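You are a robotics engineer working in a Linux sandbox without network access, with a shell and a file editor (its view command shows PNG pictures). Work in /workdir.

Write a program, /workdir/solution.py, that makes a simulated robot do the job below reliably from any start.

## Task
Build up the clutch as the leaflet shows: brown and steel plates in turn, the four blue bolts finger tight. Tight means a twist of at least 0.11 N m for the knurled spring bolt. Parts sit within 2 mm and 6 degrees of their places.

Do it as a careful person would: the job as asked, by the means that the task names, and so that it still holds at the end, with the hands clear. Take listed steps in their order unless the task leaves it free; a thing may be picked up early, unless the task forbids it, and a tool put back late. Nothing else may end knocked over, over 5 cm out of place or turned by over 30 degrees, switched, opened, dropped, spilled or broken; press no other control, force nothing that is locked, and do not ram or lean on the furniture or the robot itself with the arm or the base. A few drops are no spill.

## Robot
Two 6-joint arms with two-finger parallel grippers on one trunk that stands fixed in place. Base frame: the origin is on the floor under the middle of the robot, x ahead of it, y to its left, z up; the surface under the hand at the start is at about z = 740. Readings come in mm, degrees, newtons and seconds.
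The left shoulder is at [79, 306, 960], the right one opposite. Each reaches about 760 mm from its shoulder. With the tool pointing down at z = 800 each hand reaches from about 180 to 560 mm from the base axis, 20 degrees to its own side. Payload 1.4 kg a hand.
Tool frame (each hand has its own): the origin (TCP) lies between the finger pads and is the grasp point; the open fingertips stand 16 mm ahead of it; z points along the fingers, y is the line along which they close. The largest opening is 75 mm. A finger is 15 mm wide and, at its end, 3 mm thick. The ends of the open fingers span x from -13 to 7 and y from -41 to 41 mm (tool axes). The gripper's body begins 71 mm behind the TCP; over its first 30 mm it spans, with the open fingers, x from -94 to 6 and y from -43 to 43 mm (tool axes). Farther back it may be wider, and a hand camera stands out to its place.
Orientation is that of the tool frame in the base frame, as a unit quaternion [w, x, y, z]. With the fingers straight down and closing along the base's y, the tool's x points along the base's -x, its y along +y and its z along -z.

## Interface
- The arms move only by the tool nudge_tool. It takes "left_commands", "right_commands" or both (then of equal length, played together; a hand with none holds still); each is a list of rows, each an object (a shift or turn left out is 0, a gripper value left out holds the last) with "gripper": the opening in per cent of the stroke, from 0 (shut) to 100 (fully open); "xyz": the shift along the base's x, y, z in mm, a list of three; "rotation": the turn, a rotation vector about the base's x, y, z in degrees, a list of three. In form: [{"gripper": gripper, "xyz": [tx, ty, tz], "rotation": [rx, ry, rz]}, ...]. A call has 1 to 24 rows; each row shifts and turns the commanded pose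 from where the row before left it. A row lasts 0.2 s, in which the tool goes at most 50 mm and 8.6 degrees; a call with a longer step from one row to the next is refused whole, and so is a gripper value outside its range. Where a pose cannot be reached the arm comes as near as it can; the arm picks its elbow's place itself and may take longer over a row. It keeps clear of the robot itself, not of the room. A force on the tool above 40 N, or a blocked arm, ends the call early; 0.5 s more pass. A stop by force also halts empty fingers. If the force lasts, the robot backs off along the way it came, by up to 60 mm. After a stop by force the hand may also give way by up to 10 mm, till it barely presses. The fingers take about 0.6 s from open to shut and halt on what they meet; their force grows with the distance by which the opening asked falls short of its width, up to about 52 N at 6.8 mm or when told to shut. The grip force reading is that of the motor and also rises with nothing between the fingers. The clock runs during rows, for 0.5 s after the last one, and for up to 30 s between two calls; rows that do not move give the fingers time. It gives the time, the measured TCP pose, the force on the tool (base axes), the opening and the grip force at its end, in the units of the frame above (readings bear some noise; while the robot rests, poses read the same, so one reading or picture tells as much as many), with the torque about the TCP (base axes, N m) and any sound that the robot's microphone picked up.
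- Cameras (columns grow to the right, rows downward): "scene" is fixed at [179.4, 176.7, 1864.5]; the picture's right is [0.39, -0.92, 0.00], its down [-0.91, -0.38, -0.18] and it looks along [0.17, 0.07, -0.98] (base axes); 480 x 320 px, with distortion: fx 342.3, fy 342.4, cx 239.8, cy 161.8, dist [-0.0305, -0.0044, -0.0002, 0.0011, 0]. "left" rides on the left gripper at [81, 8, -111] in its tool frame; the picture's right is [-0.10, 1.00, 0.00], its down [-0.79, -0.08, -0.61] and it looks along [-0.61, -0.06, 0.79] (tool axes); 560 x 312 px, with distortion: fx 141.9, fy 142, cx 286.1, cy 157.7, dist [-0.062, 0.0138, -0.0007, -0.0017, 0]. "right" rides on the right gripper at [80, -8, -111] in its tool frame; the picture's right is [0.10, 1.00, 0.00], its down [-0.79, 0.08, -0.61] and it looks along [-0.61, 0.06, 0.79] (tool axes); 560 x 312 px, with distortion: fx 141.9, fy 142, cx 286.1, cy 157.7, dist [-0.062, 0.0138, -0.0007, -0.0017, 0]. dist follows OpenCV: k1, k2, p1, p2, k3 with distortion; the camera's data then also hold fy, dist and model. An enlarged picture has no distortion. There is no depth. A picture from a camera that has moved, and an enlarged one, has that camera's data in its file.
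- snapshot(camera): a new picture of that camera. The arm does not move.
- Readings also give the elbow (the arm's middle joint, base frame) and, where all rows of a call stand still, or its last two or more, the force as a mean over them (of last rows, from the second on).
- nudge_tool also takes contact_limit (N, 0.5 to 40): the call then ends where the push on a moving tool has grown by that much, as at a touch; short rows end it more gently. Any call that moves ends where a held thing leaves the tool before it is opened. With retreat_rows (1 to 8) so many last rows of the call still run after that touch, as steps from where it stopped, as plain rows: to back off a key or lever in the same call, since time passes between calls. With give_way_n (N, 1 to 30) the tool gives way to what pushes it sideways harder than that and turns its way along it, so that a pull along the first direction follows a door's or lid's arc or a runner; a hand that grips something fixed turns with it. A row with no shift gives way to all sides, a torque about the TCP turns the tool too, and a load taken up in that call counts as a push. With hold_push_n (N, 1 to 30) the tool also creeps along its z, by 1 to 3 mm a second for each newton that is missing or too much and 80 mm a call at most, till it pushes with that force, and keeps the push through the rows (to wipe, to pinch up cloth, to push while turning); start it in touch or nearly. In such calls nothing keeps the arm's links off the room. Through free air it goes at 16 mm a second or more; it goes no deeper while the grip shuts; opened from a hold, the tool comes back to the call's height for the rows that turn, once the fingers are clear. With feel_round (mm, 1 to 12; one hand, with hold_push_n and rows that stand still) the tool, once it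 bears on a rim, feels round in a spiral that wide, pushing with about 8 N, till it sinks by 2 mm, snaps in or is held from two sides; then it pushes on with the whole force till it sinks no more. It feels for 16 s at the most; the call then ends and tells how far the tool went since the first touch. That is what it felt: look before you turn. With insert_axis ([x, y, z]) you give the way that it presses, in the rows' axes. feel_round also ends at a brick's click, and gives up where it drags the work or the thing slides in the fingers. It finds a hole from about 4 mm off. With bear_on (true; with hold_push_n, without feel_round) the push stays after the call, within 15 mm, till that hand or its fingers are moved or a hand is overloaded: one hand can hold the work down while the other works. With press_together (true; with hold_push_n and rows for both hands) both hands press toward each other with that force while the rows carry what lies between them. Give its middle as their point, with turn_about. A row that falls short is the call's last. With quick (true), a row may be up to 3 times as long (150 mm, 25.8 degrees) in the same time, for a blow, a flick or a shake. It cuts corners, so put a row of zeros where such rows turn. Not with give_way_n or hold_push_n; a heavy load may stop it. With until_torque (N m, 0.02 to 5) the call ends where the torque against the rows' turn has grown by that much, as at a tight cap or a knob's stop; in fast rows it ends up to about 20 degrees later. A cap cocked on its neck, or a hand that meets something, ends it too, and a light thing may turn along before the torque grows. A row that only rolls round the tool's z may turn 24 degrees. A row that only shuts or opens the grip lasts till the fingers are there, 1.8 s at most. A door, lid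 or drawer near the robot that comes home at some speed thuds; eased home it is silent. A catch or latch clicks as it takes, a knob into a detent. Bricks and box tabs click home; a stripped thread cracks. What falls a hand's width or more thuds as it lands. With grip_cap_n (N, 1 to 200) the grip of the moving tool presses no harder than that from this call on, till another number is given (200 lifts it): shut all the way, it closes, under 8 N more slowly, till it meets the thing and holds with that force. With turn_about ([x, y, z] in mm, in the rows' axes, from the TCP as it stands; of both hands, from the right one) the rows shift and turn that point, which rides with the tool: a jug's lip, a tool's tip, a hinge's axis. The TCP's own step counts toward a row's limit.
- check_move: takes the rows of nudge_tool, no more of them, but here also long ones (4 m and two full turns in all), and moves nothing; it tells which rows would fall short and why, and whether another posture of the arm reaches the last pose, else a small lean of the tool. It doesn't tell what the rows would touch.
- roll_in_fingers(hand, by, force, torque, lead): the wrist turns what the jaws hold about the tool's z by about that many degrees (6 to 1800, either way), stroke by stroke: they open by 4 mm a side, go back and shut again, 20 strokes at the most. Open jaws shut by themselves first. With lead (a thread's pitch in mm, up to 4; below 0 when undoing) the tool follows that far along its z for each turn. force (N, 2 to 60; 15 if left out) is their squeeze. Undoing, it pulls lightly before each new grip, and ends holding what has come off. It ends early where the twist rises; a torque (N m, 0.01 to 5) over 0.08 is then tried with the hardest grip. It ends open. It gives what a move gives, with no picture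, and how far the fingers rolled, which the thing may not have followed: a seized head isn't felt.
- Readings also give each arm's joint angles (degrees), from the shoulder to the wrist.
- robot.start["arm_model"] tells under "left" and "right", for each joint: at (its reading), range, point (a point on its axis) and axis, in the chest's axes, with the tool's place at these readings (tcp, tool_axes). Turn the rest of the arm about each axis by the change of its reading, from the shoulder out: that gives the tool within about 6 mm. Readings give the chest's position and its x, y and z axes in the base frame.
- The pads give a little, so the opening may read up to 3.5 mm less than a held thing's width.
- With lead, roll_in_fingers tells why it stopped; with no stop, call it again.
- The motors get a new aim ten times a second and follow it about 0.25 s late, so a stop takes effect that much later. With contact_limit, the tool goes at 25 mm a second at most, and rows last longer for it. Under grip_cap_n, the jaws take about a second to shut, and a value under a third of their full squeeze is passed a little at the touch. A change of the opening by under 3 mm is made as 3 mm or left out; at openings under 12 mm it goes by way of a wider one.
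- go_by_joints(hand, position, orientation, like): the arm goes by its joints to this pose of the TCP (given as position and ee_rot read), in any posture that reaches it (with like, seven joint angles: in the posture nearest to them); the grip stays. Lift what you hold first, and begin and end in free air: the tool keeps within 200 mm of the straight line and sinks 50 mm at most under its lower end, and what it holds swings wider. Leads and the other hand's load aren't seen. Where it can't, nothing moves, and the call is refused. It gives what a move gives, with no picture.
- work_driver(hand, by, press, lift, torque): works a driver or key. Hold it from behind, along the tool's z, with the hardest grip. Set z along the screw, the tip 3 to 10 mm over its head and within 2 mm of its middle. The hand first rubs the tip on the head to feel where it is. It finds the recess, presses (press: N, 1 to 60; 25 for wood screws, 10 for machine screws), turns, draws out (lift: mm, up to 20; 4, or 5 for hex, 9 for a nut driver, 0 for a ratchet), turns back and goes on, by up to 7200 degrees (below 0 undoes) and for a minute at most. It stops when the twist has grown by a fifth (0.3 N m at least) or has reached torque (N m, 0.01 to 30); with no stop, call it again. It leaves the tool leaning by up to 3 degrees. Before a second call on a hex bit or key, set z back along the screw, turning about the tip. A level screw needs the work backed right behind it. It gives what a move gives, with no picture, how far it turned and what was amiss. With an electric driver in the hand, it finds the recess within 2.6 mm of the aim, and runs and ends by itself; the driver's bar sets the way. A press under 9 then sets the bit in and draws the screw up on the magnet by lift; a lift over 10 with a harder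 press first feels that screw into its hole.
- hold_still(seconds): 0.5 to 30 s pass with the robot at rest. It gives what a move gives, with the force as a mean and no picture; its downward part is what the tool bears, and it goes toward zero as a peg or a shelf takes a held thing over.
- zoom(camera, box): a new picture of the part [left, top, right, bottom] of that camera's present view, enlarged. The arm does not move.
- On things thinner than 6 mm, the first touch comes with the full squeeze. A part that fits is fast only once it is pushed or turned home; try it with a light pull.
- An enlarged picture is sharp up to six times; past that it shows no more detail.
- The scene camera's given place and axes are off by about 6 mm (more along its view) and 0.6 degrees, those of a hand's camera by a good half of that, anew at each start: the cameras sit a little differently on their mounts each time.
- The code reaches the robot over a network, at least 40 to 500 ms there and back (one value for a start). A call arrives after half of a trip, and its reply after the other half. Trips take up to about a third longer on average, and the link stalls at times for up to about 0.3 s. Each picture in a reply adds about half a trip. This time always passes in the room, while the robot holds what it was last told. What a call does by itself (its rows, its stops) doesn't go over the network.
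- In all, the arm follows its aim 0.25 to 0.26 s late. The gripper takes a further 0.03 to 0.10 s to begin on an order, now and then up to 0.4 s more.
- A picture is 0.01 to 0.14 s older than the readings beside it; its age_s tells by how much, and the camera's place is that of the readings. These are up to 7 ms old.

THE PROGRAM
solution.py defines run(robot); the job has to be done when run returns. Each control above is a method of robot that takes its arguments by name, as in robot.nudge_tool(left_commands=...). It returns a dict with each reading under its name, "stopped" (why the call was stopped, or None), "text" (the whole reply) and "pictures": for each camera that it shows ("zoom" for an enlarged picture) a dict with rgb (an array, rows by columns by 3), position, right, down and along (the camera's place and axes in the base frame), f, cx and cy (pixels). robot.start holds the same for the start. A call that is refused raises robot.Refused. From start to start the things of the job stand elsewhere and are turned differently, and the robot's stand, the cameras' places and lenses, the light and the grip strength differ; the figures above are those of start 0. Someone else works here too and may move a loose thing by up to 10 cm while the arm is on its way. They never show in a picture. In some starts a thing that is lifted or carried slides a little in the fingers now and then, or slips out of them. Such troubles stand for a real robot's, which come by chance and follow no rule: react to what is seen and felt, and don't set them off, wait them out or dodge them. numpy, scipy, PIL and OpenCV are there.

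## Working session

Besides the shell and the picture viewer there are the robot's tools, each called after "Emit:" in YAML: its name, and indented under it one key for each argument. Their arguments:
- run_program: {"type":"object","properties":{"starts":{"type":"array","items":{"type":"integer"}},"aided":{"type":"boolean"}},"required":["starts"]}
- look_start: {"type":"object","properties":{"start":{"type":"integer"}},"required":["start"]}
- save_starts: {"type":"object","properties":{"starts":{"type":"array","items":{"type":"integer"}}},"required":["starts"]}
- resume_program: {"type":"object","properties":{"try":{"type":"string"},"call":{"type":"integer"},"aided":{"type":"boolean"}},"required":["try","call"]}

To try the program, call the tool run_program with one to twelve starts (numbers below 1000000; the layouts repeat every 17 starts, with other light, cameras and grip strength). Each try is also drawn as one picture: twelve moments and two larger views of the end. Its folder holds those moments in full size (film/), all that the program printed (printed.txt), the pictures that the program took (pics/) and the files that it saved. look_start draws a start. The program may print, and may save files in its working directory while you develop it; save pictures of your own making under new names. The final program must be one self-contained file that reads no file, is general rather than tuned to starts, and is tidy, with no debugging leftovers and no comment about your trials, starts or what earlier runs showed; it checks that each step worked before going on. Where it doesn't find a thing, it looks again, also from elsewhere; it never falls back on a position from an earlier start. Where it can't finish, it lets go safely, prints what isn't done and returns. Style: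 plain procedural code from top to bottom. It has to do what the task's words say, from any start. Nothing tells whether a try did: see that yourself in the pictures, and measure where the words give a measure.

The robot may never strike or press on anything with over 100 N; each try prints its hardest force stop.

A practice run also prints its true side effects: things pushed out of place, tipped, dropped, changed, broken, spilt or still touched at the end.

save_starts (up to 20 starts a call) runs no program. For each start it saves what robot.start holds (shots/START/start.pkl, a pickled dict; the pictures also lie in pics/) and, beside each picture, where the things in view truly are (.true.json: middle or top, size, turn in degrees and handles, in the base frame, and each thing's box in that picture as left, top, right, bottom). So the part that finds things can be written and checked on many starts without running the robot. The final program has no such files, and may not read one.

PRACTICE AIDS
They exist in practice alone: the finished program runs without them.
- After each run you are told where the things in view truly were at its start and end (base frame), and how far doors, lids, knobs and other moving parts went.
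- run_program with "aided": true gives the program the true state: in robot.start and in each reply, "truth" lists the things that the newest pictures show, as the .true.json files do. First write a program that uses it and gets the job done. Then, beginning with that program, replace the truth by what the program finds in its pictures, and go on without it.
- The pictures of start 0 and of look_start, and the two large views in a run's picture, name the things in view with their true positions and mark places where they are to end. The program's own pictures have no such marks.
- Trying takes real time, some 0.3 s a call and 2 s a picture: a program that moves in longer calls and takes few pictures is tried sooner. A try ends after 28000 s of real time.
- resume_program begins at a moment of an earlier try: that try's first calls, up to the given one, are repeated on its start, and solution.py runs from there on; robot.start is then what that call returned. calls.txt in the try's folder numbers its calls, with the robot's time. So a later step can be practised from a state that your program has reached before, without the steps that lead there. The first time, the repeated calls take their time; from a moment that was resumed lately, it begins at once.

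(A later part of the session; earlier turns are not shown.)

Emit:
run_program:
  starts: [850,851,852,853,854,857,859,860,862,864,865,866]
  aided: false

```text
start 850: the program ran to its end; ended at 2005 s after 1001 calls; force stops 0; side effects: none; picture: runs/041_start850/film.png
truly, at the start (base frame, mm): clutch basket on its stand middle [499.0, 291.0, 773.0], turned -92.0 degrees; brown friction plate middle [469.0, 674.0, 752.0], turned -68.0 degrees; steel drive plate middle [477.0, 47.0, 752.0], turned -90.0 degrees; brown friction plate middle [468.0, 520.0, 752.0], turned -68.0 degrees; steel drive plate middle [323.0, 47.0, 752.0], turned -90.0 degrees; brown friction plate middle [315.0, 675.0, 752.0], turned -68.0 degrees; steel drive plate middle [323.0, -107.0, 752.0], turned -90.0 degrees; brown friction plate middle [314.0, 521.0, 752.0], turned -68.0 degrees; clutch push rod middle [271.0, 372.0, 762.0], turned -97.0 degrees; clutch pusher middle [264.0, 321.0, 754.0], turned -97.0 degrees; needle thrust bearing middle [258.0, 269.0, 752.0], turned -97.0 degrees; thrust washer middle [251.0, 217.0, 752.0], turned -97.0 degrees; red pressure plate middle [477.0, -107.0, 761.0], turned -90.0 degrees; clutch spring middle [358.0, 361.0, 759.0], turned -97.0 degrees; clutch spring middle [352.0, 310.0, 759.0], turned -97.0 degrees; clutch spring middle [345.0, 258.0, 759.0], turned -97.0 degrees
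truly, at the end (base frame, mm): clutch basket on its stand middle [499.0, 291.0, 773.0], turned -92.0 degrees; brown friction plate middle [499.0, 292.0, 780.0], turned -92.0 degrees; steel drive plate middle [499.0, 292.0, 778.0], turned -62.0 degrees; brown friction plate middle [499.0, 291.0, 776.0], turned -92.0 degrees; steel drive plate middle [499.0, 292.0, 774.0], turned -62.0 degrees; brown friction plate middle [499.0, 292.0, 785.0], turned -91.0 degrees; steel drive plate middle [499.0, 291.0, 783.0], turned -62.0 degrees; brown friction plate middle [499.0, 291.0, 771.0], turned -92.0 degrees; clutch push rod middle [499.0, 292.0, 764.0], turned -143.0 degrees; clutch pusher middle [498.0, 292.0, 787.0], turned -17.0 degrees; needle thrust bearing middle [498.0, 291.0, 787.0], turned -32.0 degrees; thrust washer middle [498.0, 292.0, 789.0], turned -38.0 degrees; red pressure plate middle [499.0, 292.0, 791.0], turned -92.0 degrees; clutch spring middle [517.0, 272.0, 791.0], turned -134.0 degrees; clutch spring middle [481.0, 312.0, 791.0], turned -101.0 degrees; clutch spring middle [518.0, 310.0, 791.0], turned -83.0 degrees
bolt: tight, with twists of 0.21 and 0.40 N m
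bolt: tight, with twists of 0.33 and 0.35 N m
bolt: tight, with twists of 0.28 and 0.24 N m
bolt: tight, with twists of 0.23 and 0.33 N m
The clutch is built up and its four bolts are tight.

start 851: the program ran to its end; ended at 1964 s after 1047 calls; force stops 0; side effects: none; picture: runs/041_start851/film.png
truly, at the start (base frame, mm): clutch basket on its stand middle [501.0, 162.0, 773.0], turned -91.0 degrees; brown friction plate middle [491.0, 566.0, 752.0], turned -70.0 degrees; steel drive plate middle [477.0, -53.0, 752.0], turned -90.0 degrees; brown friction plate middle [485.0, 412.0, 752.0], turned -70.0 degrees; steel drive plate middle [323.0, -53.0, 752.0], turned -90.0 degrees; brown friction plate middle [337.0, 572.0, 752.0], turned -70.0 degrees; steel drive plate middle [323.0, -207.0, 752.0], turned -90.0 degrees; brown friction plate middle [331.0, 418.0, 752.0], turned -70.0 degrees; clutch push rod middle [256.0, 269.0, 762.0], turned -90.0 degrees; clutch pusher middle [256.0, 217.0, 754.0], turned -90.0 degrees; needle thrust bearing middle [256.0, 165.0, 752.0], turned -90.0 degrees; thrust washer middle [256.0, 113.0, 752.0], turned -90.0 degrees; red pressure plate middle [455.0, -188.0, 761.0], turned 89.0 degrees; clutch spring middle [344.0, 269.0, 759.0], turned -90.0 degrees; clutch spring middle [344.0, 217.0, 759.0], turned -90.0 degrees; clutch spring middle [344.0, 181.0, 759.0], turned 113.0 degrees
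truly, at the end (base frame, mm): clutch basket on its stand middle [501.0, 162.0, 773.0], turned -91.0 degrees; brown friction plate middle [501.0, 163.0, 780.0], turned -137.0 degrees; steel drive plate middle [501.0, 163.0, 783.0], turned -92.0 degrees; brown friction plate middle [501.0, 162.0, 785.0], turned -92.0 degrees; steel drive plate middle [502.0, 162.0, 774.0], turned -92.0 degrees; brown friction plate middle [501.0, 162.0, 776.0], turned -136.0 degrees; steel drive plate middle [501.0, 162.0, 778.0], turned -92.0 degrees; brown friction plate middle [501.0, 162.0, 771.0], turned -91.0 degrees; clutch pusher middle [502.0, 163.0, 787.0], turned -48.0 degrees; needle thrust bearing middle [502.0, 163.0, 787.0], turned -3.0 degrees; thrust washer middle [502.0, 162.0, 789.0], turned 34.0 degrees; red pressure plate middle [502.0, 162.0, 791.0], turned 88.0 degrees; clutch spring middle [483.0, 182.0, 791.0], turned -96.0 degrees; clutch spring middle [520.0, 143.0, 791.0], turned -92.0 degrees; clutch spring middle [482.0, 144.0, 791.0], turned 116.0 degrees; clutch spring middle [521.0, 180.0, 791.0], turned -35.0 degrees
bolt: tight, with twists of 0.19 and 0.42 N m
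bolt: tight, with twists of 0.26 and 0.31 N m
bolt: tight, with twists of 0.31 and 0.28 N m
bolt: tight, with twists of 0.34 and 0.33 N m
The clutch is built up and its four bolts are tight.

start 852: the program ran to its end; ended at 2375 s after 1214 calls; force stops 0; side effects: none; picture: runs/041_start852/film.png
truly, at the start (base frame, mm): clutch basket on its stand middle [590.0, 79.0, 773.0], turned -92.0 degrees; brown friction plate middle [584.0, 459.0, 752.0], turned -62.0 degrees; steel drive plate middle [577.0, -153.0, 752.0], turned -90.0 degrees; brown friction plate middle [598.0, 306.0, 752.0], turned -62.0 degrees; steel drive plate middle [423.0, -153.0, 752.0], turned -90.0 degrees; brown friction plate middle [430.0, 445.0, 752.0], turned -62.0 degrees; steel drive plate middle [423.0, -307.0, 752.0], turned -90.0 degrees; brown friction plate middle [444.0, 292.0, 752.0], turned -62.0 degrees; clutch push rod middle [359.0, 143.0, 762.0], turned -93.0 degrees; clutch pusher middle [357.0, 91.0, 754.0], turned -93.0 degrees; needle thrust bearing middle [354.0, 39.0, 752.0], turned -93.0 degrees; thrust washer middle [352.0, -13.0, 752.0], turned -93.0 degrees; red pressure plate middle [577.0, -307.0, 761.0], turned -90.0 degrees; clutch spring middle [456.0, 158.0, 759.0], turned 66.0 degrees; clutch spring middle [458.0, 73.0, 759.0], turned 35.0 degrees; clutch spring middle [442.0, 35.0, 759.0], turned -93.0 degrees
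truly, at the end (base frame, mm): clutch basket on its stand middle [589.0, 80.0, 773.0], turned -93.0 degrees; brown friction plate middle [588.0, 80.0, 780.0], turned -93.0 degrees; steel drive plate middle [588.0, 80.0, 783.0], turned -93.0 degrees; brown friction plate middle [588.0, 80.0, 785.0], turned -93.0 degrees; steel drive plate middle [589.0, 80.0, 774.0], turned -93.0 degrees; brown friction plate middle [588.0, 80.0, 776.0], turned -92.0 degrees; steel drive plate middle [589.0, 81.0, 778.0], turned -63.0 degrees; brown friction plate middle [589.0, 80.0, 771.0], turned -93.0 degrees; clutch pusher middle [589.0, 80.0, 787.0], turned -81.0 degrees; needle thrust bearing middle [590.0, 81.0, 787.0], turned -95.0 degrees; thrust washer middle [590.0, 81.0, 789.0], turned -91.0 degrees; red pressure plate middle [588.0, 80.0, 791.0], turned -3.0 degrees; clutch spring middle [609.0, 98.0, 791.0], turned 67.0 degrees; clutch spring middle [568.0, 62.0, 791.0], turned 46.0 degrees; clutch spring middle [570.0, 100.0, 791.0], turned -94.0 degrees; clutch spring middle [606.0, 60.0, 791.0], turned 93.0 degrees
spring: the spring is lost from sight
bolt: tight, with twists of 0.20 and 0.38 N m
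bolt: tight, with twists of 0.22 and 0.44 N m
bolt: tight, with twists of 0.17 and 0.48 N m
bolt: tight, with twists of 0.18 and 0.22 N m
The clutch is built up and its four bolts are tight.

start 853: the program ran to its end; ended at 3404 s after 1644 calls; force stops 2, the hardest at 53 N; side effects: none; picture: runs/041_start853/film.png
truly, at the start (base frame, mm): clutch basket on its stand middle [502.0, 132.0, 773.0], turned -97.0 degrees; brown friction plate middle [480.0, 503.0, 752.0], turned -65.0 degrees; steel drive plate middle [477.0, -103.0, 752.0], turned -90.0 degrees; brown friction plate middle [488.0, 349.0, 752.0], turned -65.0 degrees; steel drive plate middle [323.0, -103.0, 752.0], turned -90.0 degrees; brown friction plate middle [327.0, 496.0, 752.0], turned -65.0 degrees; steel drive plate middle [323.0, -257.0, 752.0], turned -90.0 degrees; brown friction plate middle [334.0, 342.0, 752.0], turned -65.0 degrees; clutch push rod middle [273.0, 202.0, 762.0], turned -95.0 degrees; clutch pusher middle [269.0, 150.0, 754.0], turned -95.0 degrees; needle thrust bearing middle [264.0, 98.0, 752.0], turned -95.0 degrees; thrust washer middle [260.0, 47.0, 752.0], turned -95.0 degrees; red pressure plate middle [477.0, -257.0, 761.0], turned -90.0 degrees; clutch spring middle [361.0, 195.0, 759.0], turned -95.0 degrees; clutch spring middle [356.0, 143.0, 759.0], turned -95.0 degrees; clutch spring middle [352.0, 91.0, 759.0], turned -95.0 degrees
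truly, at the end (base frame, mm): clutch basket on its stand middle [502.0, 132.0, 773.0], turned -98.0 degrees; brown friction plate middle [503.0, 132.0, 780.0], turned -98.0 degrees; steel drive plate middle [502.0, 132.0, 778.0], turned -98.0 degrees; brown friction plate middle [503.0, 132.0, 785.0], turned -97.0 degrees; steel drive plate middle [502.0, 133.0, 774.0], turned -67.0 degrees; brown friction plate middle [502.0, 132.0, 776.0], turned -142.0 degrees; steel drive plate middle [502.0, 133.0, 783.0], turned -98.0 degrees; brown friction plate middle [502.0, 132.0, 771.0], turned -97.0 degrees; clutch push rod middle [502.0, 132.0, 764.0], turned -63.0 degrees; clutch pusher middle [502.0, 132.0, 787.0], turned -66.0 degrees; needle thrust bearing middle [502.0, 132.0, 787.0], turned -67.0 degrees; thrust washer middle [501.0, 132.0, 789.0], turned -53.0 degrees; red pressure plate middle [502.0, 133.0, 791.0], turned -8.0 degrees; clutch spring middle [523.0, 149.0, 791.0], turned -74.0 degrees; clutch spring middle [481.0, 116.0, 791.0], turned -105.0 degrees; clutch spring middle [486.0, 154.0, 791.0], turned -87.0 degrees
bolt: tight, with twists of 0.16 and 0.32 N m
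bolt: tight, with twists of 0.34 and 0.26 N m
bolt: tight, with twists of 0.22 and 0.29 N m
bolt: the bolt doesn't get tight
bolt: the bolt is not where it was seen
bolt: the bolt is not where it was seen
bolt: the bolt is not where it was seen
bolt: the bolt is not where it was seen
bolt: the bolt is not where it was seen
bolt: the bolt is not where it was seen
bolt: the bolt is not where it was seen
bolt: the bolt is not where it was seen
bolt: the left arm stopped: stopped in row 6 (left hand): the force on the tool passed its limit at 53 N (the readings are from after the stop); the commanded pose is now the measured one
bolt: the right arm stopped: stopped in row 8 (right hand): the force on the tool passed its limit at 45 N (the readings are from after the stop); the commanded pose is now the measured one
Not built in: bolt

start 854: the program ran to its end; ended at 2458 s after 1237 calls; force stops 0; side effects: none; picture: runs/041_start854/film.png
truly, at the start (base frame, mm): clutch basket on its stand middle [669.0, 135.0, 773.0], turned 176.0 degrees; brown friction plate middle [625.0, 501.0, 752.0], turned -64.0 degrees; steel drive plate middle [616.0, -105.0, 752.0], turned -91.0 degrees; brown friction plate middle [634.0, 348.0, 752.0], turned -64.0 degrees; steel drive plate middle [462.0, -102.0, 752.0], turned -91.0 degrees; brown friction plate middle [471.0, 493.0, 752.0], turned -64.0 degrees; steel drive plate middle [459.0, -256.0, 752.0], turned -91.0 degrees; brown friction plate middle [480.0, 339.0, 752.0], turned -64.0 degrees; clutch push rod middle [406.0, 202.0, 762.0], turned -92.0 degrees; clutch pusher middle [404.0, 150.0, 754.0], turned -92.0 degrees; needle thrust bearing middle [403.0, 98.0, 752.0], turned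 -92.0 degrees; thrust washer middle [401.0, 46.0, 752.0], turned -92.0 degrees; red pressure plate middle [644.0, -257.0, 761.0], turned -114.0 degrees; clutch spring middle [624.0, 16.0, 755.0], turned -146.0 degrees; clutch spring middle [497.0, 198.0, 759.0], turned 24.0 degrees; clutch spring middle [540.0, 28.0, 755.0], turned 0.0 degrees
truly, at the end (base frame, mm): clutch basket on its stand middle [669.0, 135.0, 773.0], turned 176.0 degrees; brown friction plate middle [669.0, 135.0, 780.0], turned -95.0 degrees; brown friction plate middle [668.0, 135.0, 776.0], turned -94.0 degrees; steel drive plate middle [668.0, 135.0, 774.0], turned -65.0 degrees; brown friction plate middle [668.0, 135.0, 785.0], turned -94.0 degrees; steel drive plate middle [669.0, 136.0, 778.0], turned -64.0 degrees; brown friction plate middle [669.0, 136.0, 771.0], turned -94.0 degrees; clutch pusher middle [669.0, 135.0, 787.0], turned -95.0 degrees; needle thrust bearing middle [669.0, 135.0, 787.0], turned -107.0 degrees; thrust washer middle [669.0, 135.0, 789.0], turned -95.0 degrees; red pressure plate middle [668.0, 135.0, 791.0], turned -94.0 degrees; clutch spring middle [686.0, 114.0, 791.0], turned -137.0 degrees; clutch spring middle [689.0, 153.0, 791.0], turned 28.0 degrees; clutch spring middle [650.0, 156.0, 791.0], turned 16.0 degrees; clutch spring middle [648.0, 117.0, 791.0], turned 39.0 degrees; knurled spring bolt middle [689.0, 153.0, 806.0], turned -118.0 degrees
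bolt: tight, with twists of 0.23 and 0.21 N m
bolt: tight, with twists of 0.17 and 0.27 N m
bolt: tight, with twists of 0.17 and 0.34 N m
bolt: tight, with twists of 0.16 and 0.35 N m
The clutch is built up and its four bolts are tight.

start 857: the program ran to its end; ended at 2137 s after 1035 calls; force stops 0; side effects: none; picture: runs/041_start857/film.png
truly, at the start (base frame, mm): clutch basket on its stand middle [548.0, 131.0, 773.0], turned -82.0 degrees; brown friction plate middle [512.0, 496.0, 752.0], turned -70.0 degrees; steel drive plate middle [527.0, -103.0, 752.0], turned -90.0 degrees; brown friction plate middle [506.0, 342.0, 752.0], turned -70.0 degrees; steel drive plate middle [373.0, -103.0, 752.0], turned -90.0 degrees; brown friction plate middle [358.0, 502.0, 752.0], turned -70.0 degrees; steel drive plate middle [373.0, -257.0, 752.0], turned -90.0 degrees; brown friction plate middle [352.0, 349.0, 752.0], turned -70.0 degrees; clutch push rod middle [319.0, 197.0, 762.0], turned -89.0 degrees; clutch pusher middle [320.0, 145.0, 754.0], turned -89.0 degrees; needle thrust bearing middle [321.0, 93.0, 752.0], turned -89.0 degrees; thrust washer middle [322.0, 41.0, 752.0], turned -89.0 degrees; red pressure plate middle [517.0, -244.0, 761.0], turned 14.0 degrees; clutch spring middle [407.0, 200.0, 759.0], turned -89.0 degrees; clutch spring middle [408.0, 148.0, 759.0], turned -89.0 degrees; clutch spring middle [399.0, 75.0, 759.0], turned 157.0 degrees
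truly, at the end (base frame, mm): clutch basket on its stand middle [548.0, 131.0, 773.0], turned -82.0 degrees; brown friction plate middle [548.0, 132.0, 780.0], turned -127.0 degrees; steel drive plate middle [548.0, 132.0, 783.0], turned -81.0 degrees; brown friction plate middle [548.0, 131.0, 785.0], turned -82.0 degrees; steel drive plate middle [548.0, 131.0, 774.0], turned -82.0 degrees; brown friction plate middle [548.0, 131.0, 776.0], turned -126.0 degrees; steel drive plate middle [548.0, 132.0, 778.0], turned -52.0 degrees; brown friction plate middle [548.0, 131.0, 771.0], turned -82.0 degrees; clutch pusher middle [548.0, 132.0, 787.0], turned -80.0 degrees; needle thrust bearing middle [548.0, 131.0, 787.0], turned -114.0 degrees; thrust washer middle [547.0, 131.0, 789.0], turned -95.0 degrees; red pressure plate middle [549.0, 132.0, 791.0], turned 98.0 degrees; clutch spring middle [565.0, 153.0, 791.0], turned -92.0 degrees; clutch spring middle [533.0, 110.0, 791.0], turned -95.0 degrees; clutch spring middle [526.0, 148.0, 791.0], turned 172.0 degrees; clutch spring middle [570.0, 115.0, 791.0], turned -81.0 degrees
steel plate: the steel plate slipped out of the fingers
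needle bearing: the needle bearing slipped out of the fingers
bolt: tight, with twists of 0.28 and 0.24 N m
bolt: tight, with twists of 0.24 and 0.26 N m
bolt: tight, with twists of 0.26 and 0.27 N m
bolt: tight, with twists of 0.26 and 0.23 N m
The clutch is built up and its four bolts are tight.

start 859: the program ran to its end; ended at 2330 s after 1146 calls; force stops 0; side effects: none; picture: runs/041_start859/film.png
truly, at the start (base frame, mm): clutch basket on its stand middle [586.0, 148.0, 773.0], turned -82.0 degrees; brown friction plate middle [596.0, 555.0, 752.0], turned -74.0 degrees; steel drive plate middle [577.0, -53.0, 752.0], turned -90.0 degrees; brown friction plate middle [579.0, 402.0, 752.0], turned -74.0 degrees; steel drive plate middle [423.0, -53.0, 752.0], turned -90.0 degrees; brown friction plate middle [443.0, 573.0, 752.0], turned -74.0 degrees; steel drive plate middle [423.0, -207.0, 752.0], turned -90.0 degrees; brown friction plate middle [426.0, 419.0, 752.0], turned -74.0 degrees; clutch push rod middle [364.0, 248.0, 762.0], turned -90.0 degrees; clutch pusher middle [364.0, 196.0, 754.0], turned -90.0 degrees; needle thrust bearing middle [364.0, 144.0, 752.0], turned -90.0 degrees; thrust washer middle [364.0, 92.0, 752.0], turned -90.0 degrees; red pressure plate middle [595.0, -208.0, 761.0], turned 146.0 degrees; clutch spring middle [452.0, 248.0, 759.0], turned -90.0 degrees; clutch spring middle [571.0, 271.0, 755.0], turned -175.0 degrees; clutch spring middle [452.0, 144.0, 759.0], turned -90.0 degrees
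truly, at the end (base frame, mm): clutch basket on its stand middle [585.0, 149.0, 773.0], turned -81.0 degrees; brown friction plate middle [585.0, 149.0, 780.0], turned -126.0 degrees; steel drive plate middle [585.0, 149.0, 778.0], turned -80.0 degrees; brown friction plate middle [584.0, 149.0, 776.0], turned -81.0 degrees; steel drive plate middle [585.0, 150.0, 774.0], turned -82.0 degrees; brown friction plate middle [585.0, 149.0, 785.0], turned -126.0 degrees; steel drive plate middle [584.0, 150.0, 783.0], turned -81.0 degrees; brown friction plate middle [585.0, 149.0, 771.0], turned -126.0 degrees; clutch pusher middle [584.0, 149.0, 787.0], turned -88.0 degrees; needle thrust bearing middle [584.0, 150.0, 787.0], turned -92.0 degrees; thrust washer middle [584.0, 149.0, 789.0], turned -88.0 degrees; red pressure plate middle [584.0, 150.0, 791.0], turned -171.0 degrees; clutch spring middle [600.0, 172.0, 791.0], turned -121.0 degrees; clutch spring middle [569.0, 128.0, 791.0], turned -82.0 degrees; clutch spring middle [563.0, 166.0, 791.0], turned -52.0 degrees; knurled spring bolt middle [601.0, 171.0, 806.0], turned -133.0 degrees
brown plate: the basket is lost from sight
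spring: the hand doesn't settle at its goal
bolt: tight, with twists of 0.16 and 0.26 N m
bolt: tight, with twists of 0.17 and 0.31 N m
bolt: tight, with twists of 0.25 and 0.22 N m
bolt: tight, with twists of 0.21 and 0.29 N m
The clutch is built up and its four bolts are tight.

start 860: the program ran to its end; ended at 1062 s after 387 calls; force stops 1, the hardest at 40 N; side effects: none; picture: runs/041_start860/film.png
truly, at the start (base frame, mm): clutch basket on its stand middle [507.0, 105.0, 773.0], turned -93.0 degrees; brown friction plate middle [495.0, 510.0, 752.0], turned -76.0 degrees; steel drive plate middle [461.0, -105.0, 752.0], turned -92.0 degrees; brown friction plate middle [473.0, 358.0, 752.0], turned -76.0 degrees; steel drive plate middle [307.0, -100.0, 752.0], turned -92.0 degrees; brown friction plate middle [342.0, 532.0, 752.0], turned -76.0 degrees; steel drive plate middle [302.0, -254.0, 752.0], turned -92.0 degrees; brown friction plate middle [320.0, 380.0, 752.0], turned -76.0 degrees; clutch push rod middle [264.0, 198.0, 762.0], turned -90.0 degrees; clutch pusher middle [264.0, 146.0, 754.0], turned -90.0 degrees; needle thrust bearing middle [264.0, 94.0, 752.0], turned -90.0 degrees; thrust washer middle [264.0, 42.0, 752.0], turned -90.0 degrees; red pressure plate middle [469.0, -257.0, 761.0], turned -178.0 degrees; clutch spring middle [397.0, 87.0, 755.0], turned -179.0 degrees; clutch spring middle [345.0, 185.0, 759.0], turned 84.0 degrees; clutch spring middle [352.0, 94.0, 759.0], turned -90.0 degrees
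truly, at the end (base frame, mm): clutch basket on its stand middle [507.0, 105.0, 773.0], turned -93.0 degrees; brown friction plate middle [495.0, 510.0, 752.0], turned -76.0 degrees; steel drive plate middle [462.0, -107.0, 752.0], turned -92.0 degrees; brown friction plate middle [473.0, 358.0, 752.0], turned -76.0 degrees; steel drive plate middle [507.0, 106.0, 774.0], turned -93.0 degrees; brown friction plate middle [507.0, 106.0, 776.0], turned -138.0 degrees; steel drive plate middle [303.0, -256.0, 752.0], turned -92.0 degrees; brown friction plate middle [507.0, 105.0, 771.0], turned -138.0 degrees; clutch push rod middle [264.0, 198.0, 762.0], turned -90.0 degrees; clutch pusher middle [264.0, 146.0, 754.0], turned -90.0 degrees; needle thrust bearing middle [264.0, 94.0, 752.0], turned -90.0 degrees; thrust washer middle [264.0, 42.0, 752.0], turned -90.0 degrees; red pressure plate middle [470.0, -259.0, 761.0], turned -178.0 degrees; clutch spring middle [397.0, 87.0, 755.0], turned -179.0 degrees; clutch spring middle [345.0, 185.0, 759.0], turned 84.0 degrees; clutch spring middle [352.0, 94.0, 759.0], turned -90.0 degrees
steel plate: the left arm stopped: stopped in row 8 (left hand): the force on the tool passed its limit at 40 N (the readings are from after the stop); the commanded pose is now the measured one
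steel plate: neither hand gets at the steel plate
steel plate: neither hand gets at the steel plate
steel plate: neither hand gets at the steel plate
steel plate: neither hand gets at the steel plate
steel plate: neither hand gets at the steel plate
steel plate: neither hand gets at the steel plate
steel plate: neither hand gets at the steel plate
steel plate: neither hand gets at the steel plate
steel plate: neither hand gets at the steel plate
steel plate: neither hand gets at the steel plate
Not built in: steel plate, brown plate, steel plate, brown plate, push rod, pusher, needle bearing, washer, pressure plate, spring, spring, spring, spring, bolt, bolt, bolt, bolt

start 862: the program ran to its end; ended at 2188 s after 974 calls; force stops 0; side effects: none; picture: runs/041_start862/film.png
truly, at the start (base frame, mm): clutch basket on its stand middle [501.0, 97.0, 773.0], turned -75.0 degrees; brown friction plate middle [480.0, 509.0, 752.0], turned -63.0 degrees; steel drive plate middle [477.0, -103.0, 752.0], turned -90.0 degrees; brown friction plate middle [491.0, 355.0, 752.0], turned -63.0 degrees; steel drive plate middle [323.0, -103.0, 752.0], turned -90.0 degrees; brown friction plate middle [326.0, 498.0, 752.0], turned -63.0 degrees; steel drive plate middle [323.0, -257.0, 752.0], turned -90.0 degrees; brown friction plate middle [337.0, 344.0, 752.0], turned -63.0 degrees; clutch push rod middle [269.0, 188.0, 762.0], turned -90.0 degrees; clutch pusher middle [269.0, 136.0, 754.0], turned -90.0 degrees; needle thrust bearing middle [270.0, 84.0, 752.0], turned -90.0 degrees; thrust washer middle [270.0, 32.0, 752.0], turned -90.0 degrees; red pressure plate middle [477.0, -257.0, 761.0], turned -90.0 degrees; clutch spring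 middle [357.0, 189.0, 759.0], turned -90.0 degrees; clutch spring middle [357.0, 137.0, 759.0], turned -90.0 degrees; clutch spring middle [420.0, 222.0, 755.0], turned -133.0 degrees
truly, at the end (base frame, mm): clutch basket on its stand middle [501.0, 97.0, 773.0], turned -75.0 degrees; brown friction plate middle [501.0, 96.0, 780.0], turned -121.0 degrees; steel drive plate middle [501.0, 97.0, 778.0], turned -105.0 degrees; brown friction plate middle [501.0, 96.0, 776.0], turned -76.0 degrees; steel drive plate middle [501.0, 97.0, 774.0], turned -76.0 degrees; brown friction plate middle [501.0, 97.0, 785.0], turned -120.0 degrees; steel drive plate middle [500.0, 97.0, 783.0], turned -106.0 degrees; brown friction plate middle [501.0, 97.0, 771.0], turned -120.0 degrees; clutch pusher middle [500.0, 97.0, 787.0], turned -55.0 degrees; needle thrust bearing middle [501.0, 98.0, 787.0], turned -60.0 degrees; thrust washer middle [500.0, 98.0, 789.0], turned -60.0 degrees; red pressure plate middle [500.0, 97.0, 791.0], turned 14.0 degrees; clutch spring middle [514.0, 120.0, 791.0], turned -111.0 degrees; clutch spring middle [486.0, 74.0, 791.0], turned -91.0 degrees; clutch spring middle [523.0, 84.0, 791.0], turned -146.0 degrees; clutch spring middle [477.0, 110.0, 791.0], turned -71.0 degrees
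bolt: tight, with twists of 0.25 and 0.24 N m
bolt: tight, with twists of 0.30 and 0.25 N m
bolt: tight, with twists of 0.31 and 0.32 N m
bolt: tight, with twists of 0.16 and 0.28 N m
The clutch is built up and its four bolts are tight.

start 864: the program ran to its end; ended at 2422 s after 1123 calls; force stops 0; side effects: none; picture: runs/041_start864/film.png
truly, at the start (base frame, mm): clutch basket on its stand middle [564.0, 12.0, 773.0], turned 90.0 degrees; brown friction plate middle [548.0, 413.0, 752.0], turned -67.0 degrees; steel drive plate middle [527.0, -203.0, 752.0], turned -90.0 degrees; brown friction plate middle [550.0, 259.0, 752.0], turned -67.0 degrees; steel drive plate middle [373.0, -203.0, 752.0], turned -90.0 degrees; brown friction plate middle [394.0, 411.0, 752.0], turned -67.0 degrees; steel drive plate middle [373.0, -357.0, 752.0], turned -90.0 degrees; brown friction plate middle [396.0, 257.0, 752.0], turned -67.0 degrees; clutch push rod middle [310.0, 103.0, 762.0], turned -94.0 degrees; clutch pusher middle [306.0, 51.0, 754.0], turned -94.0 degrees; needle thrust bearing middle [303.0, -1.0, 752.0], turned -94.0 degrees; thrust washer middle [300.0, -53.0, 752.0], turned -94.0 degrees; red pressure plate middle [570.0, -350.0, 761.0], turned -17.0 degrees; clutch spring middle [397.0, 97.0, 759.0], turned -94.0 degrees; clutch spring middle [394.0, 46.0, 759.0], turned -94.0 degrees; clutch spring middle [443.0, 54.0, 755.0], turned -91.0 degrees
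truly, at the end (base frame, mm): clutch basket on its stand middle [563.0, 13.0, 773.0], turned 90.0 degrees; brown friction plate middle [563.0, 12.0, 780.0], turned -135.0 degrees; steel drive plate middle [564.0, 13.0, 778.0], turned -91.0 degrees; brown friction plate middle [563.0, 12.0, 776.0], turned -90.0 degrees; steel drive plate middle [563.0, 13.0, 774.0], turned -90.0 degrees; brown friction plate middle [563.0, 13.0, 785.0], turned -135.0 degrees; steel drive plate middle [563.0, 13.0, 783.0], turned -61.0 degrees; brown friction plate middle [563.0, 13.0, 771.0], turned -91.0 degrees; clutch pusher middle [564.0, 13.0, 787.0], turned -90.0 degrees; needle thrust bearing middle [563.0, 13.0, 787.0], turned -90.0 degrees; thrust washer middle [564.0, 13.0, 789.0], turned -73.0 degrees; red pressure plate middle [563.0, 14.0, 791.0], turned 90.0 degrees; clutch spring middle [582.0, 32.0, 791.0], turned -89.0 degrees; clutch spring middle [544.0, -5.0, 791.0], turned -85.0 degrees; clutch spring middle [545.0, 33.0, 791.0], turned -88.0 degrees; clutch spring middle [582.0, -6.0, 791.0], turned -13.0 degrees
pusher: the pusher is lost from sight
bolt: tight, with twists of 0.15 and 0.30 N m
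bolt: tight, with twists of 0.20 and 0.37 N m
bolt: tight, with twists of 0.30 and 0.26 N m
bolt: tight, with twists of 0.20 and 0.35 N m
The clutch is built up and its four bolts are tight.

start 865: the program ran to its end; ended at 2250 s after 1249 calls; force stops 0; side effects: none; picture: runs/041_start865/film.png
truly, at the start (base frame, mm): clutch basket on its stand middle [598.0, 156.0, 773.0], turned -88.0 degrees; brown friction plate middle [582.0, 523.0, 752.0], turned -65.0 degrees; steel drive plate middle [577.0, -103.0, 752.0], turned -90.0 degrees; brown friction plate middle [587.0, 369.0, 752.0], turned -65.0 degrees; steel drive plate middle [423.0, -103.0, 752.0], turned -90.0 degrees; brown friction plate middle [428.0, 517.0, 752.0], turned -65.0 degrees; steel drive plate middle [423.0, -257.0, 752.0], turned -90.0 degrees; brown friction plate middle [433.0, 363.0, 752.0], turned -65.0 degrees; clutch push rod middle [353.0, 202.0, 762.0], turned -94.0 degrees; clutch pusher middle [350.0, 151.0, 754.0], turned -94.0 degrees; needle thrust bearing middle [346.0, 99.0, 752.0], turned -94.0 degrees; thrust washer middle [343.0, 47.0, 752.0], turned -94.0 degrees; red pressure plate middle [596.0, -258.0, 761.0], turned -5.0 degrees; clutch spring middle [441.0, 196.0, 759.0], turned -94.0 degrees; clutch spring middle [438.0, 144.0, 759.0], turned -94.0 degrees; clutch spring middle [434.0, 93.0, 759.0], turned -94.0 degrees
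truly, at the end (base frame, mm): clutch basket on its stand middle [597.0, 156.0, 773.0], turned -89.0 degrees; brown friction plate middle [597.0, 156.0, 780.0], turned -89.0 degrees; steel drive plate middle [597.0, 156.0, 778.0], turned -90.0 degrees; brown friction plate middle [597.0, 156.0, 776.0], turned -89.0 degrees; steel drive plate middle [597.0, 157.0, 774.0], turned -89.0 degrees; brown friction plate middle [597.0, 156.0, 785.0], turned -89.0 degrees; steel drive plate middle [597.0, 157.0, 783.0], turned -90.0 degrees; brown friction plate middle [597.0, 156.0, 771.0], turned -89.0 degrees; clutch push rod middle [597.0, 156.0, 764.0], turned -99.0 degrees; clutch pusher middle [597.0, 157.0, 787.0], turned -93.0 degrees; needle thrust bearing middle [596.0, 157.0, 787.0], turned -99.0 degrees; thrust washer middle [596.0, 156.0, 789.0], turned -89.0 degrees; red pressure plate middle [596.0, 156.0, 791.0], turned 91.0 degrees; clutch spring middle [578.0, 137.0, 791.0], turned -76.0 degrees; clutch spring middle [615.0, 176.0, 791.0], turned -85.0 degrees; clutch spring middle [577.0, 175.0, 791.0], turned -79.0 degrees
bolt: tight, with twists of 0.16 and 0.24 N m
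bolt: tight, with twists of 0.22 and 0.22 N m
bolt: tight, with twists of 0.34 and 0.25 N m
bolt: tight, with twists of 0.24 and 0.25 N m
The clutch is built up and its four bolts are tight.

start 866: the program ran to its end; ended at 2971 s after 1766 calls; force stops 0; side effects: none; picture: runs/041_start866/film.png
truly, at the start (base frame, mm): clutch basket on its stand middle [639.0, 27.0, 773.0], turned -86.0 degrees; brown friction plate middle [662.0, 422.0, 752.0], turned -69.0 degrees; steel drive plate middle [627.0, -203.0, 752.0], turned -90.0 degrees; brown friction plate middle [659.0, 268.0, 752.0], turned -69.0 degrees; steel drive plate middle [473.0, -203.0, 752.0], turned -90.0 degrees; brown friction plate middle [508.0, 425.0, 752.0], turned -69.0 degrees; steel drive plate middle [473.0, -357.0, 752.0], turned -90.0 degrees; brown friction plate middle [505.0, 271.0, 752.0], turned -69.0 degrees; clutch pusher middle [423.0, 45.0, 754.0], turned -92.0 degrees; needle thrust bearing middle [421.0, -7.0, 752.0], turned -92.0 degrees; thrust washer middle [420.0, -59.0, 752.0], turned -92.0 degrees; red pressure plate middle [627.0, -357.0, 761.0], turned -90.0 degrees; clutch spring middle [512.0, 94.0, 759.0], turned -92.0 degrees; clutch spring middle [675.0, -89.0, 755.0], turned -126.0 degrees; clutch spring middle [521.0, 2.0, 759.0], turned 32.0 degrees; clutch spring middle [508.0, -62.0, 759.0], turned -92.0 degrees
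truly, at the end (base frame, mm): clutch basket on its stand middle [639.0, 27.0, 773.0], turned -86.0 degrees; brown friction plate middle [639.0, 27.0, 781.0], turned -132.0 degrees; steel drive plate middle [640.0, 27.0, 778.0], turned -87.0 degrees; steel drive plate middle [639.0, 27.0, 774.0], turned -87.0 degrees; brown friction plate middle [639.0, 26.0, 785.0], turned -131.0 degrees; steel drive plate middle [639.0, 26.0, 783.0], turned -56.0 degrees; brown friction plate middle [639.0, 27.0, 771.0], turned -86.0 degrees; clutch pusher middle [640.0, 27.0, 787.0], turned -99.0 degrees; needle thrust bearing middle [639.0, 27.0, 787.0], turned -98.0 degrees; thrust washer middle [441.0, -60.0, 745.0], turned -1.0 degrees; red pressure plate middle [627.0, -357.0, 761.0], turned -90.0 degrees; clutch spring middle [512.0, 77.0, 759.0], turned -92.0 degrees; clutch spring middle [675.0, -89.0, 755.0], turned -126.0 degrees; clutch spring middle [522.0, -16.0, 759.0], turned 33.0 degrees; clutch spring middle [510.0, -81.0, 759.0], turned -91.0 degrees; knurled spring bolt middle [468.0, 76.0, 757.0], turned -92.0 degrees
brown plate: the brown plate slipped out of the fingers
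washer: the fingers missed the washer
washer: the washer is not where it was seen
washer: the washer is not where it was seen
washer: the washer is lost from sight
washer: the washer is lost from sight
washer: the washer is lost from sight
washer: the hand comes down on something
washer: the hand comes down on something
washer: the hand comes down on something
washer: the hand comes down on something
washer: neither hand gets at the washer
Not built in: washer, pressure plate, spring, spring, spring, spring, bolt, bolt, bolt, bolt
```

```bash
cd /workdir/runs; for d in 041_start*; do echo $d $(ls -l --time-style=+%H:%M $d/printed.txt | awk '{print $6}' | xargs) $(tail -1 $d/calls.txt | cut -c1-60) $(ls $d/pics | wc -l); done; cat /tmp/zz.py; sed -n 225,387p 041_start860/calls.txt | cut -c1-150 | awk '{printf "%s | ", $0} NR%3==0{print ""}'
```

```text
041_start850 07:25 1001 2004.9 s nudge_tool 832
041_start851 07:16 1047 1963.5 s nudge_tool 922
041_start852 07:47 1214 2374.9 s nudge_tool 958
041_start853 07:50 1644 3403.7 s zoom 1914
041_start854 07:50 1237 2458.0 s nudge_tool 1096
041_start857 07:18 1035 2137.0 s nudge_tool 848
041_start859 07:48 1146 2330.0 s nudge_tool 914
041_start860 06:05 387 1062.4 s zoom 300
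041_start862 07:28 974 2187.7 s nudge_tool 786
041_start864 07:45 1123 2421.7 s nudge_tool 914
041_start865 07:29 1249 2249.8 s nudge_tool 1148
041_start866 07:03 1766 2970.9 s zoom 2516
import glob,os,json,sys,numpy as np,cv2
sys.path.insert(0,'/workdir/tools')
def zooms(folder):
    Z=sorted(glob.glob(folder+'/pics/*_zoom.png'),key=lambda p:int(os.path.basename(p).split('_')[0]))
    C=[l.split() for l in open(folder+'/calls.txt')]
    C=[(int(c[0]),float(c[1])) for c in C if c[3]=='zoom']
    assert len(C)==len(Z),(len(C),len(Z))
    return [dict(call=c,t=t,file=f,**json.load(open(f[:-3]+'json'))) for (c,t),f in zip(C,Z)]
if __name__=='__main__':
    from dev import grid
    out,cols,sc,folder=sys.argv[1],int(sys.argv[2]),float(sys.argv[3]),'/workdir/runs/'+sys.argv[4]
    Z=zooms(folder); ims=[]
    want=[]
    for a in sys.argv[5:]:
        if '-' in a: x,y=a.split('-'); want+=list(range(int(x),int(y)+1))
        else: want.append(int(a))
    for z in Z:
        if z['call'] in want:
            im=cv2.resize(cv2.imread(z['file']),None,fx=sc,fy=sc,interpolation=cv2.INTER_AREA if sc<1 else cv2.INTER_CUBIC)
            if z['position'][2]<1150: im=im[::-1,::-1].copy()
            cv2.putText(im,'%d %.0fs'%(z['call'],z['t']),(4,16),0,.5,(0,255,255),1); ims.append(im)
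    grid(ims,cols,out)
225 516.3 s zoom | 226 523.6 s nudge_tool | 227 529.2 s nudge_tool | 
228 532.5 s nudge_tool | 229 532.5 s zoom | 230 535.8 s nudge_tool | 
231 538.0 s nudge_tool | 232 543.4 s nudge_tool | 233 546.4 s nudge_tool | 
234 546.5 s zoom | 235 546.7 s zoom | 236 552.7 s nudge_tool | 
237 555.9 s nudge_tool | 238 556.0 s zoom | 239 563.9 s nudge_tool | 
240 566.9 s nudge_tool | 241 571.6 s nudge_tool | 242 571.7 s zoom | 
243 579.0 s nudge_tool | 244 584.4 s nudge_tool | 245 587.6 s nudge_tool | 
246 587.8 s zoom | 247 596.0 s nudge_tool | 248 599.0 s nudge_tool | 
249 603.8 s nudge_tool | 250 603.9 s zoom | 251 611.5 s nudge_tool | 
252 616.9 s nudge_tool | 253 620.1 s nudge_tool | 254 620.2 s zoom | 
255 622.7 s nudge_tool | 256 624.9 s nudge_tool | 257 630.4 s nudge_tool | 
258 633.4 s nudge_tool | 259 633.5 s zoom | 260 633.7 s zoom | 
261 639.6 s nudge_tool | 262 642.8 s nudge_tool | 263 642.9 s zoom | 
264 649.9 s nudge_tool | 265 652.9 s nudge_tool | 266 657.7 s nudge_tool | 
267 657.8 s zoom | 268 665.3 s nudge_tool | 269 670.7 s nudge_tool | 
270 673.9 s nudge_tool | 271 674.0 s zoom | 272 681.6 s nudge_tool | 
273 684.6 s nudge_tool | 274 689.4 s nudge_tool | 275 689.5 s zoom | 
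276 696.7 s nudge_tool | 277 702.1 s nudge_tool | 278 705.3 s nudge_tool | 
279 705.4 s zoom | 280 707.5 s nudge_tool | 281 709.8 s nudge_tool | 
282 715.2 s nudge_tool | 283 718.2 s nudge_tool | 284 718.3 s zoom | 
285 718.5 s zoom | 286 724.2 s nudge_tool | 287 727.4 s nudge_tool | 
288 727.5 s zoom | 289 735.1 s nudge_tool | 290 738.1 s nudge_tool | 
291 742.9 s nudge_tool | 292 743.0 s zoom | 293 749.8 s nudge_tool | 
294 755.2 s nudge_tool | 295 758.4 s nudge_tool | 296 758.5 s zoom | 
297 765.6 s nudge_tool | 298 768.6 s nudge_tool | 299 773.4 s nudge_tool | 
300 773.5 s zoom | 301 780.6 s nudge_tool | 302 786.0 s nudge_tool | 
303 789.2 s nudge_tool | 304 789.3 s zoom | 305 791.9 s nudge_tool | 
306 794.1 s nudge_tool | 307 799.5 s nudge_tool | 308 802.5 s nudge_tool | 
309 802.6 s zoom | 310 802.8 s zoom | 311 808.8 s nudge_tool | 
312 812.0 s nudge_tool | 313 812.1 s zoom | 314 820.8 s nudge_tool | 
315 823.8 s nudge_tool | 316 828.6 s nudge_tool | 317 828.7 s zoom | 
318 835.2 s nudge_tool | 319 840.6 s nudge_tool | 320 843.8 s nudge_tool | 
321 843.9 s zoom | 322 852.1 s nudge_tool | 323 855.1 s nudge_tool | 
324 859.9 s nudge_tool | 325 860.0 s zoom | 326 866.6 s nudge_tool | 
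327 872.0 s nudge_tool | 328 875.2 s nudge_tool | 329 875.3 s zoom | 
330 878.4 s nudge_tool | 331 880.6 s nudge_tool | 332 886.0 s nudge_tool | 
333 889.0 s nudge_tool | 334 889.1 s zoom | 335 889.3 s zoom | 
336 895.0 s nudge_tool | 337 898.2 s nudge_tool | 338 898.3 s zoom | 
339 905.9 s nudge_tool | 340 908.9 s nudge_tool | 341 913.7 s nudge_tool | 
342 913.8 s zoom | 343 920.5 s nudge_tool | 344 925.9 s nudge_tool | 
345 929.2 s nudge_tool | 346 929.3 s zoom | 347 937.3 s nudge_tool | 
348 940.3 s nudge_tool | 349 945.1 s nudge_tool | 350 945.3 s zoom | 
351 952.2 s nudge_tool | 352 957.7 s nudge_tool | 353 960.9 s nudge_tool | 
354 961.0 s zoom | 355 964.2 s nudge_tool | 356 966.5 s nudge_tool | 
357 972.0 s nudge_tool | 358 975.0 s nudge_tool | 359 975.1 s zoom | 
360 975.3 s zoom | 361 981.0 s nudge_tool | 362 984.1 s nudge_tool | 
363 984.2 s zoom | 364 991.6 s nudge_tool | 365 994.6 s nudge_tool | 
366 999.4 s nudge_tool | 367 999.5 s zoom | 368 1007.4 s nudge_tool | 
369 1012.9 s nudge_tool | 370 1016.1 s nudge_tool | 371 1016.2 s zoom | 
372 1024.0 s nudge_tool | 373 1027.0 s nudge_tool | 374 1031.8 s nudge_tool | 
375 1031.9 s zoom | 376 1039.4 s nudge_tool | 377 1044.8 s nudge_tool | 
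378 1048.0 s nudge_tool | 379 1048.1 s zoom | 380 1051.1 s nudge_tool | 
381 1053.3 s nudge_tool | 382 1058.7 s nudge_tool | 383 1061.7 s nudge_tool | 
384 1061.8 s zoom | 385 1062.0 s zoom | 386 1062.2 s zoom | 
387 1062.4 s zoom | 
```

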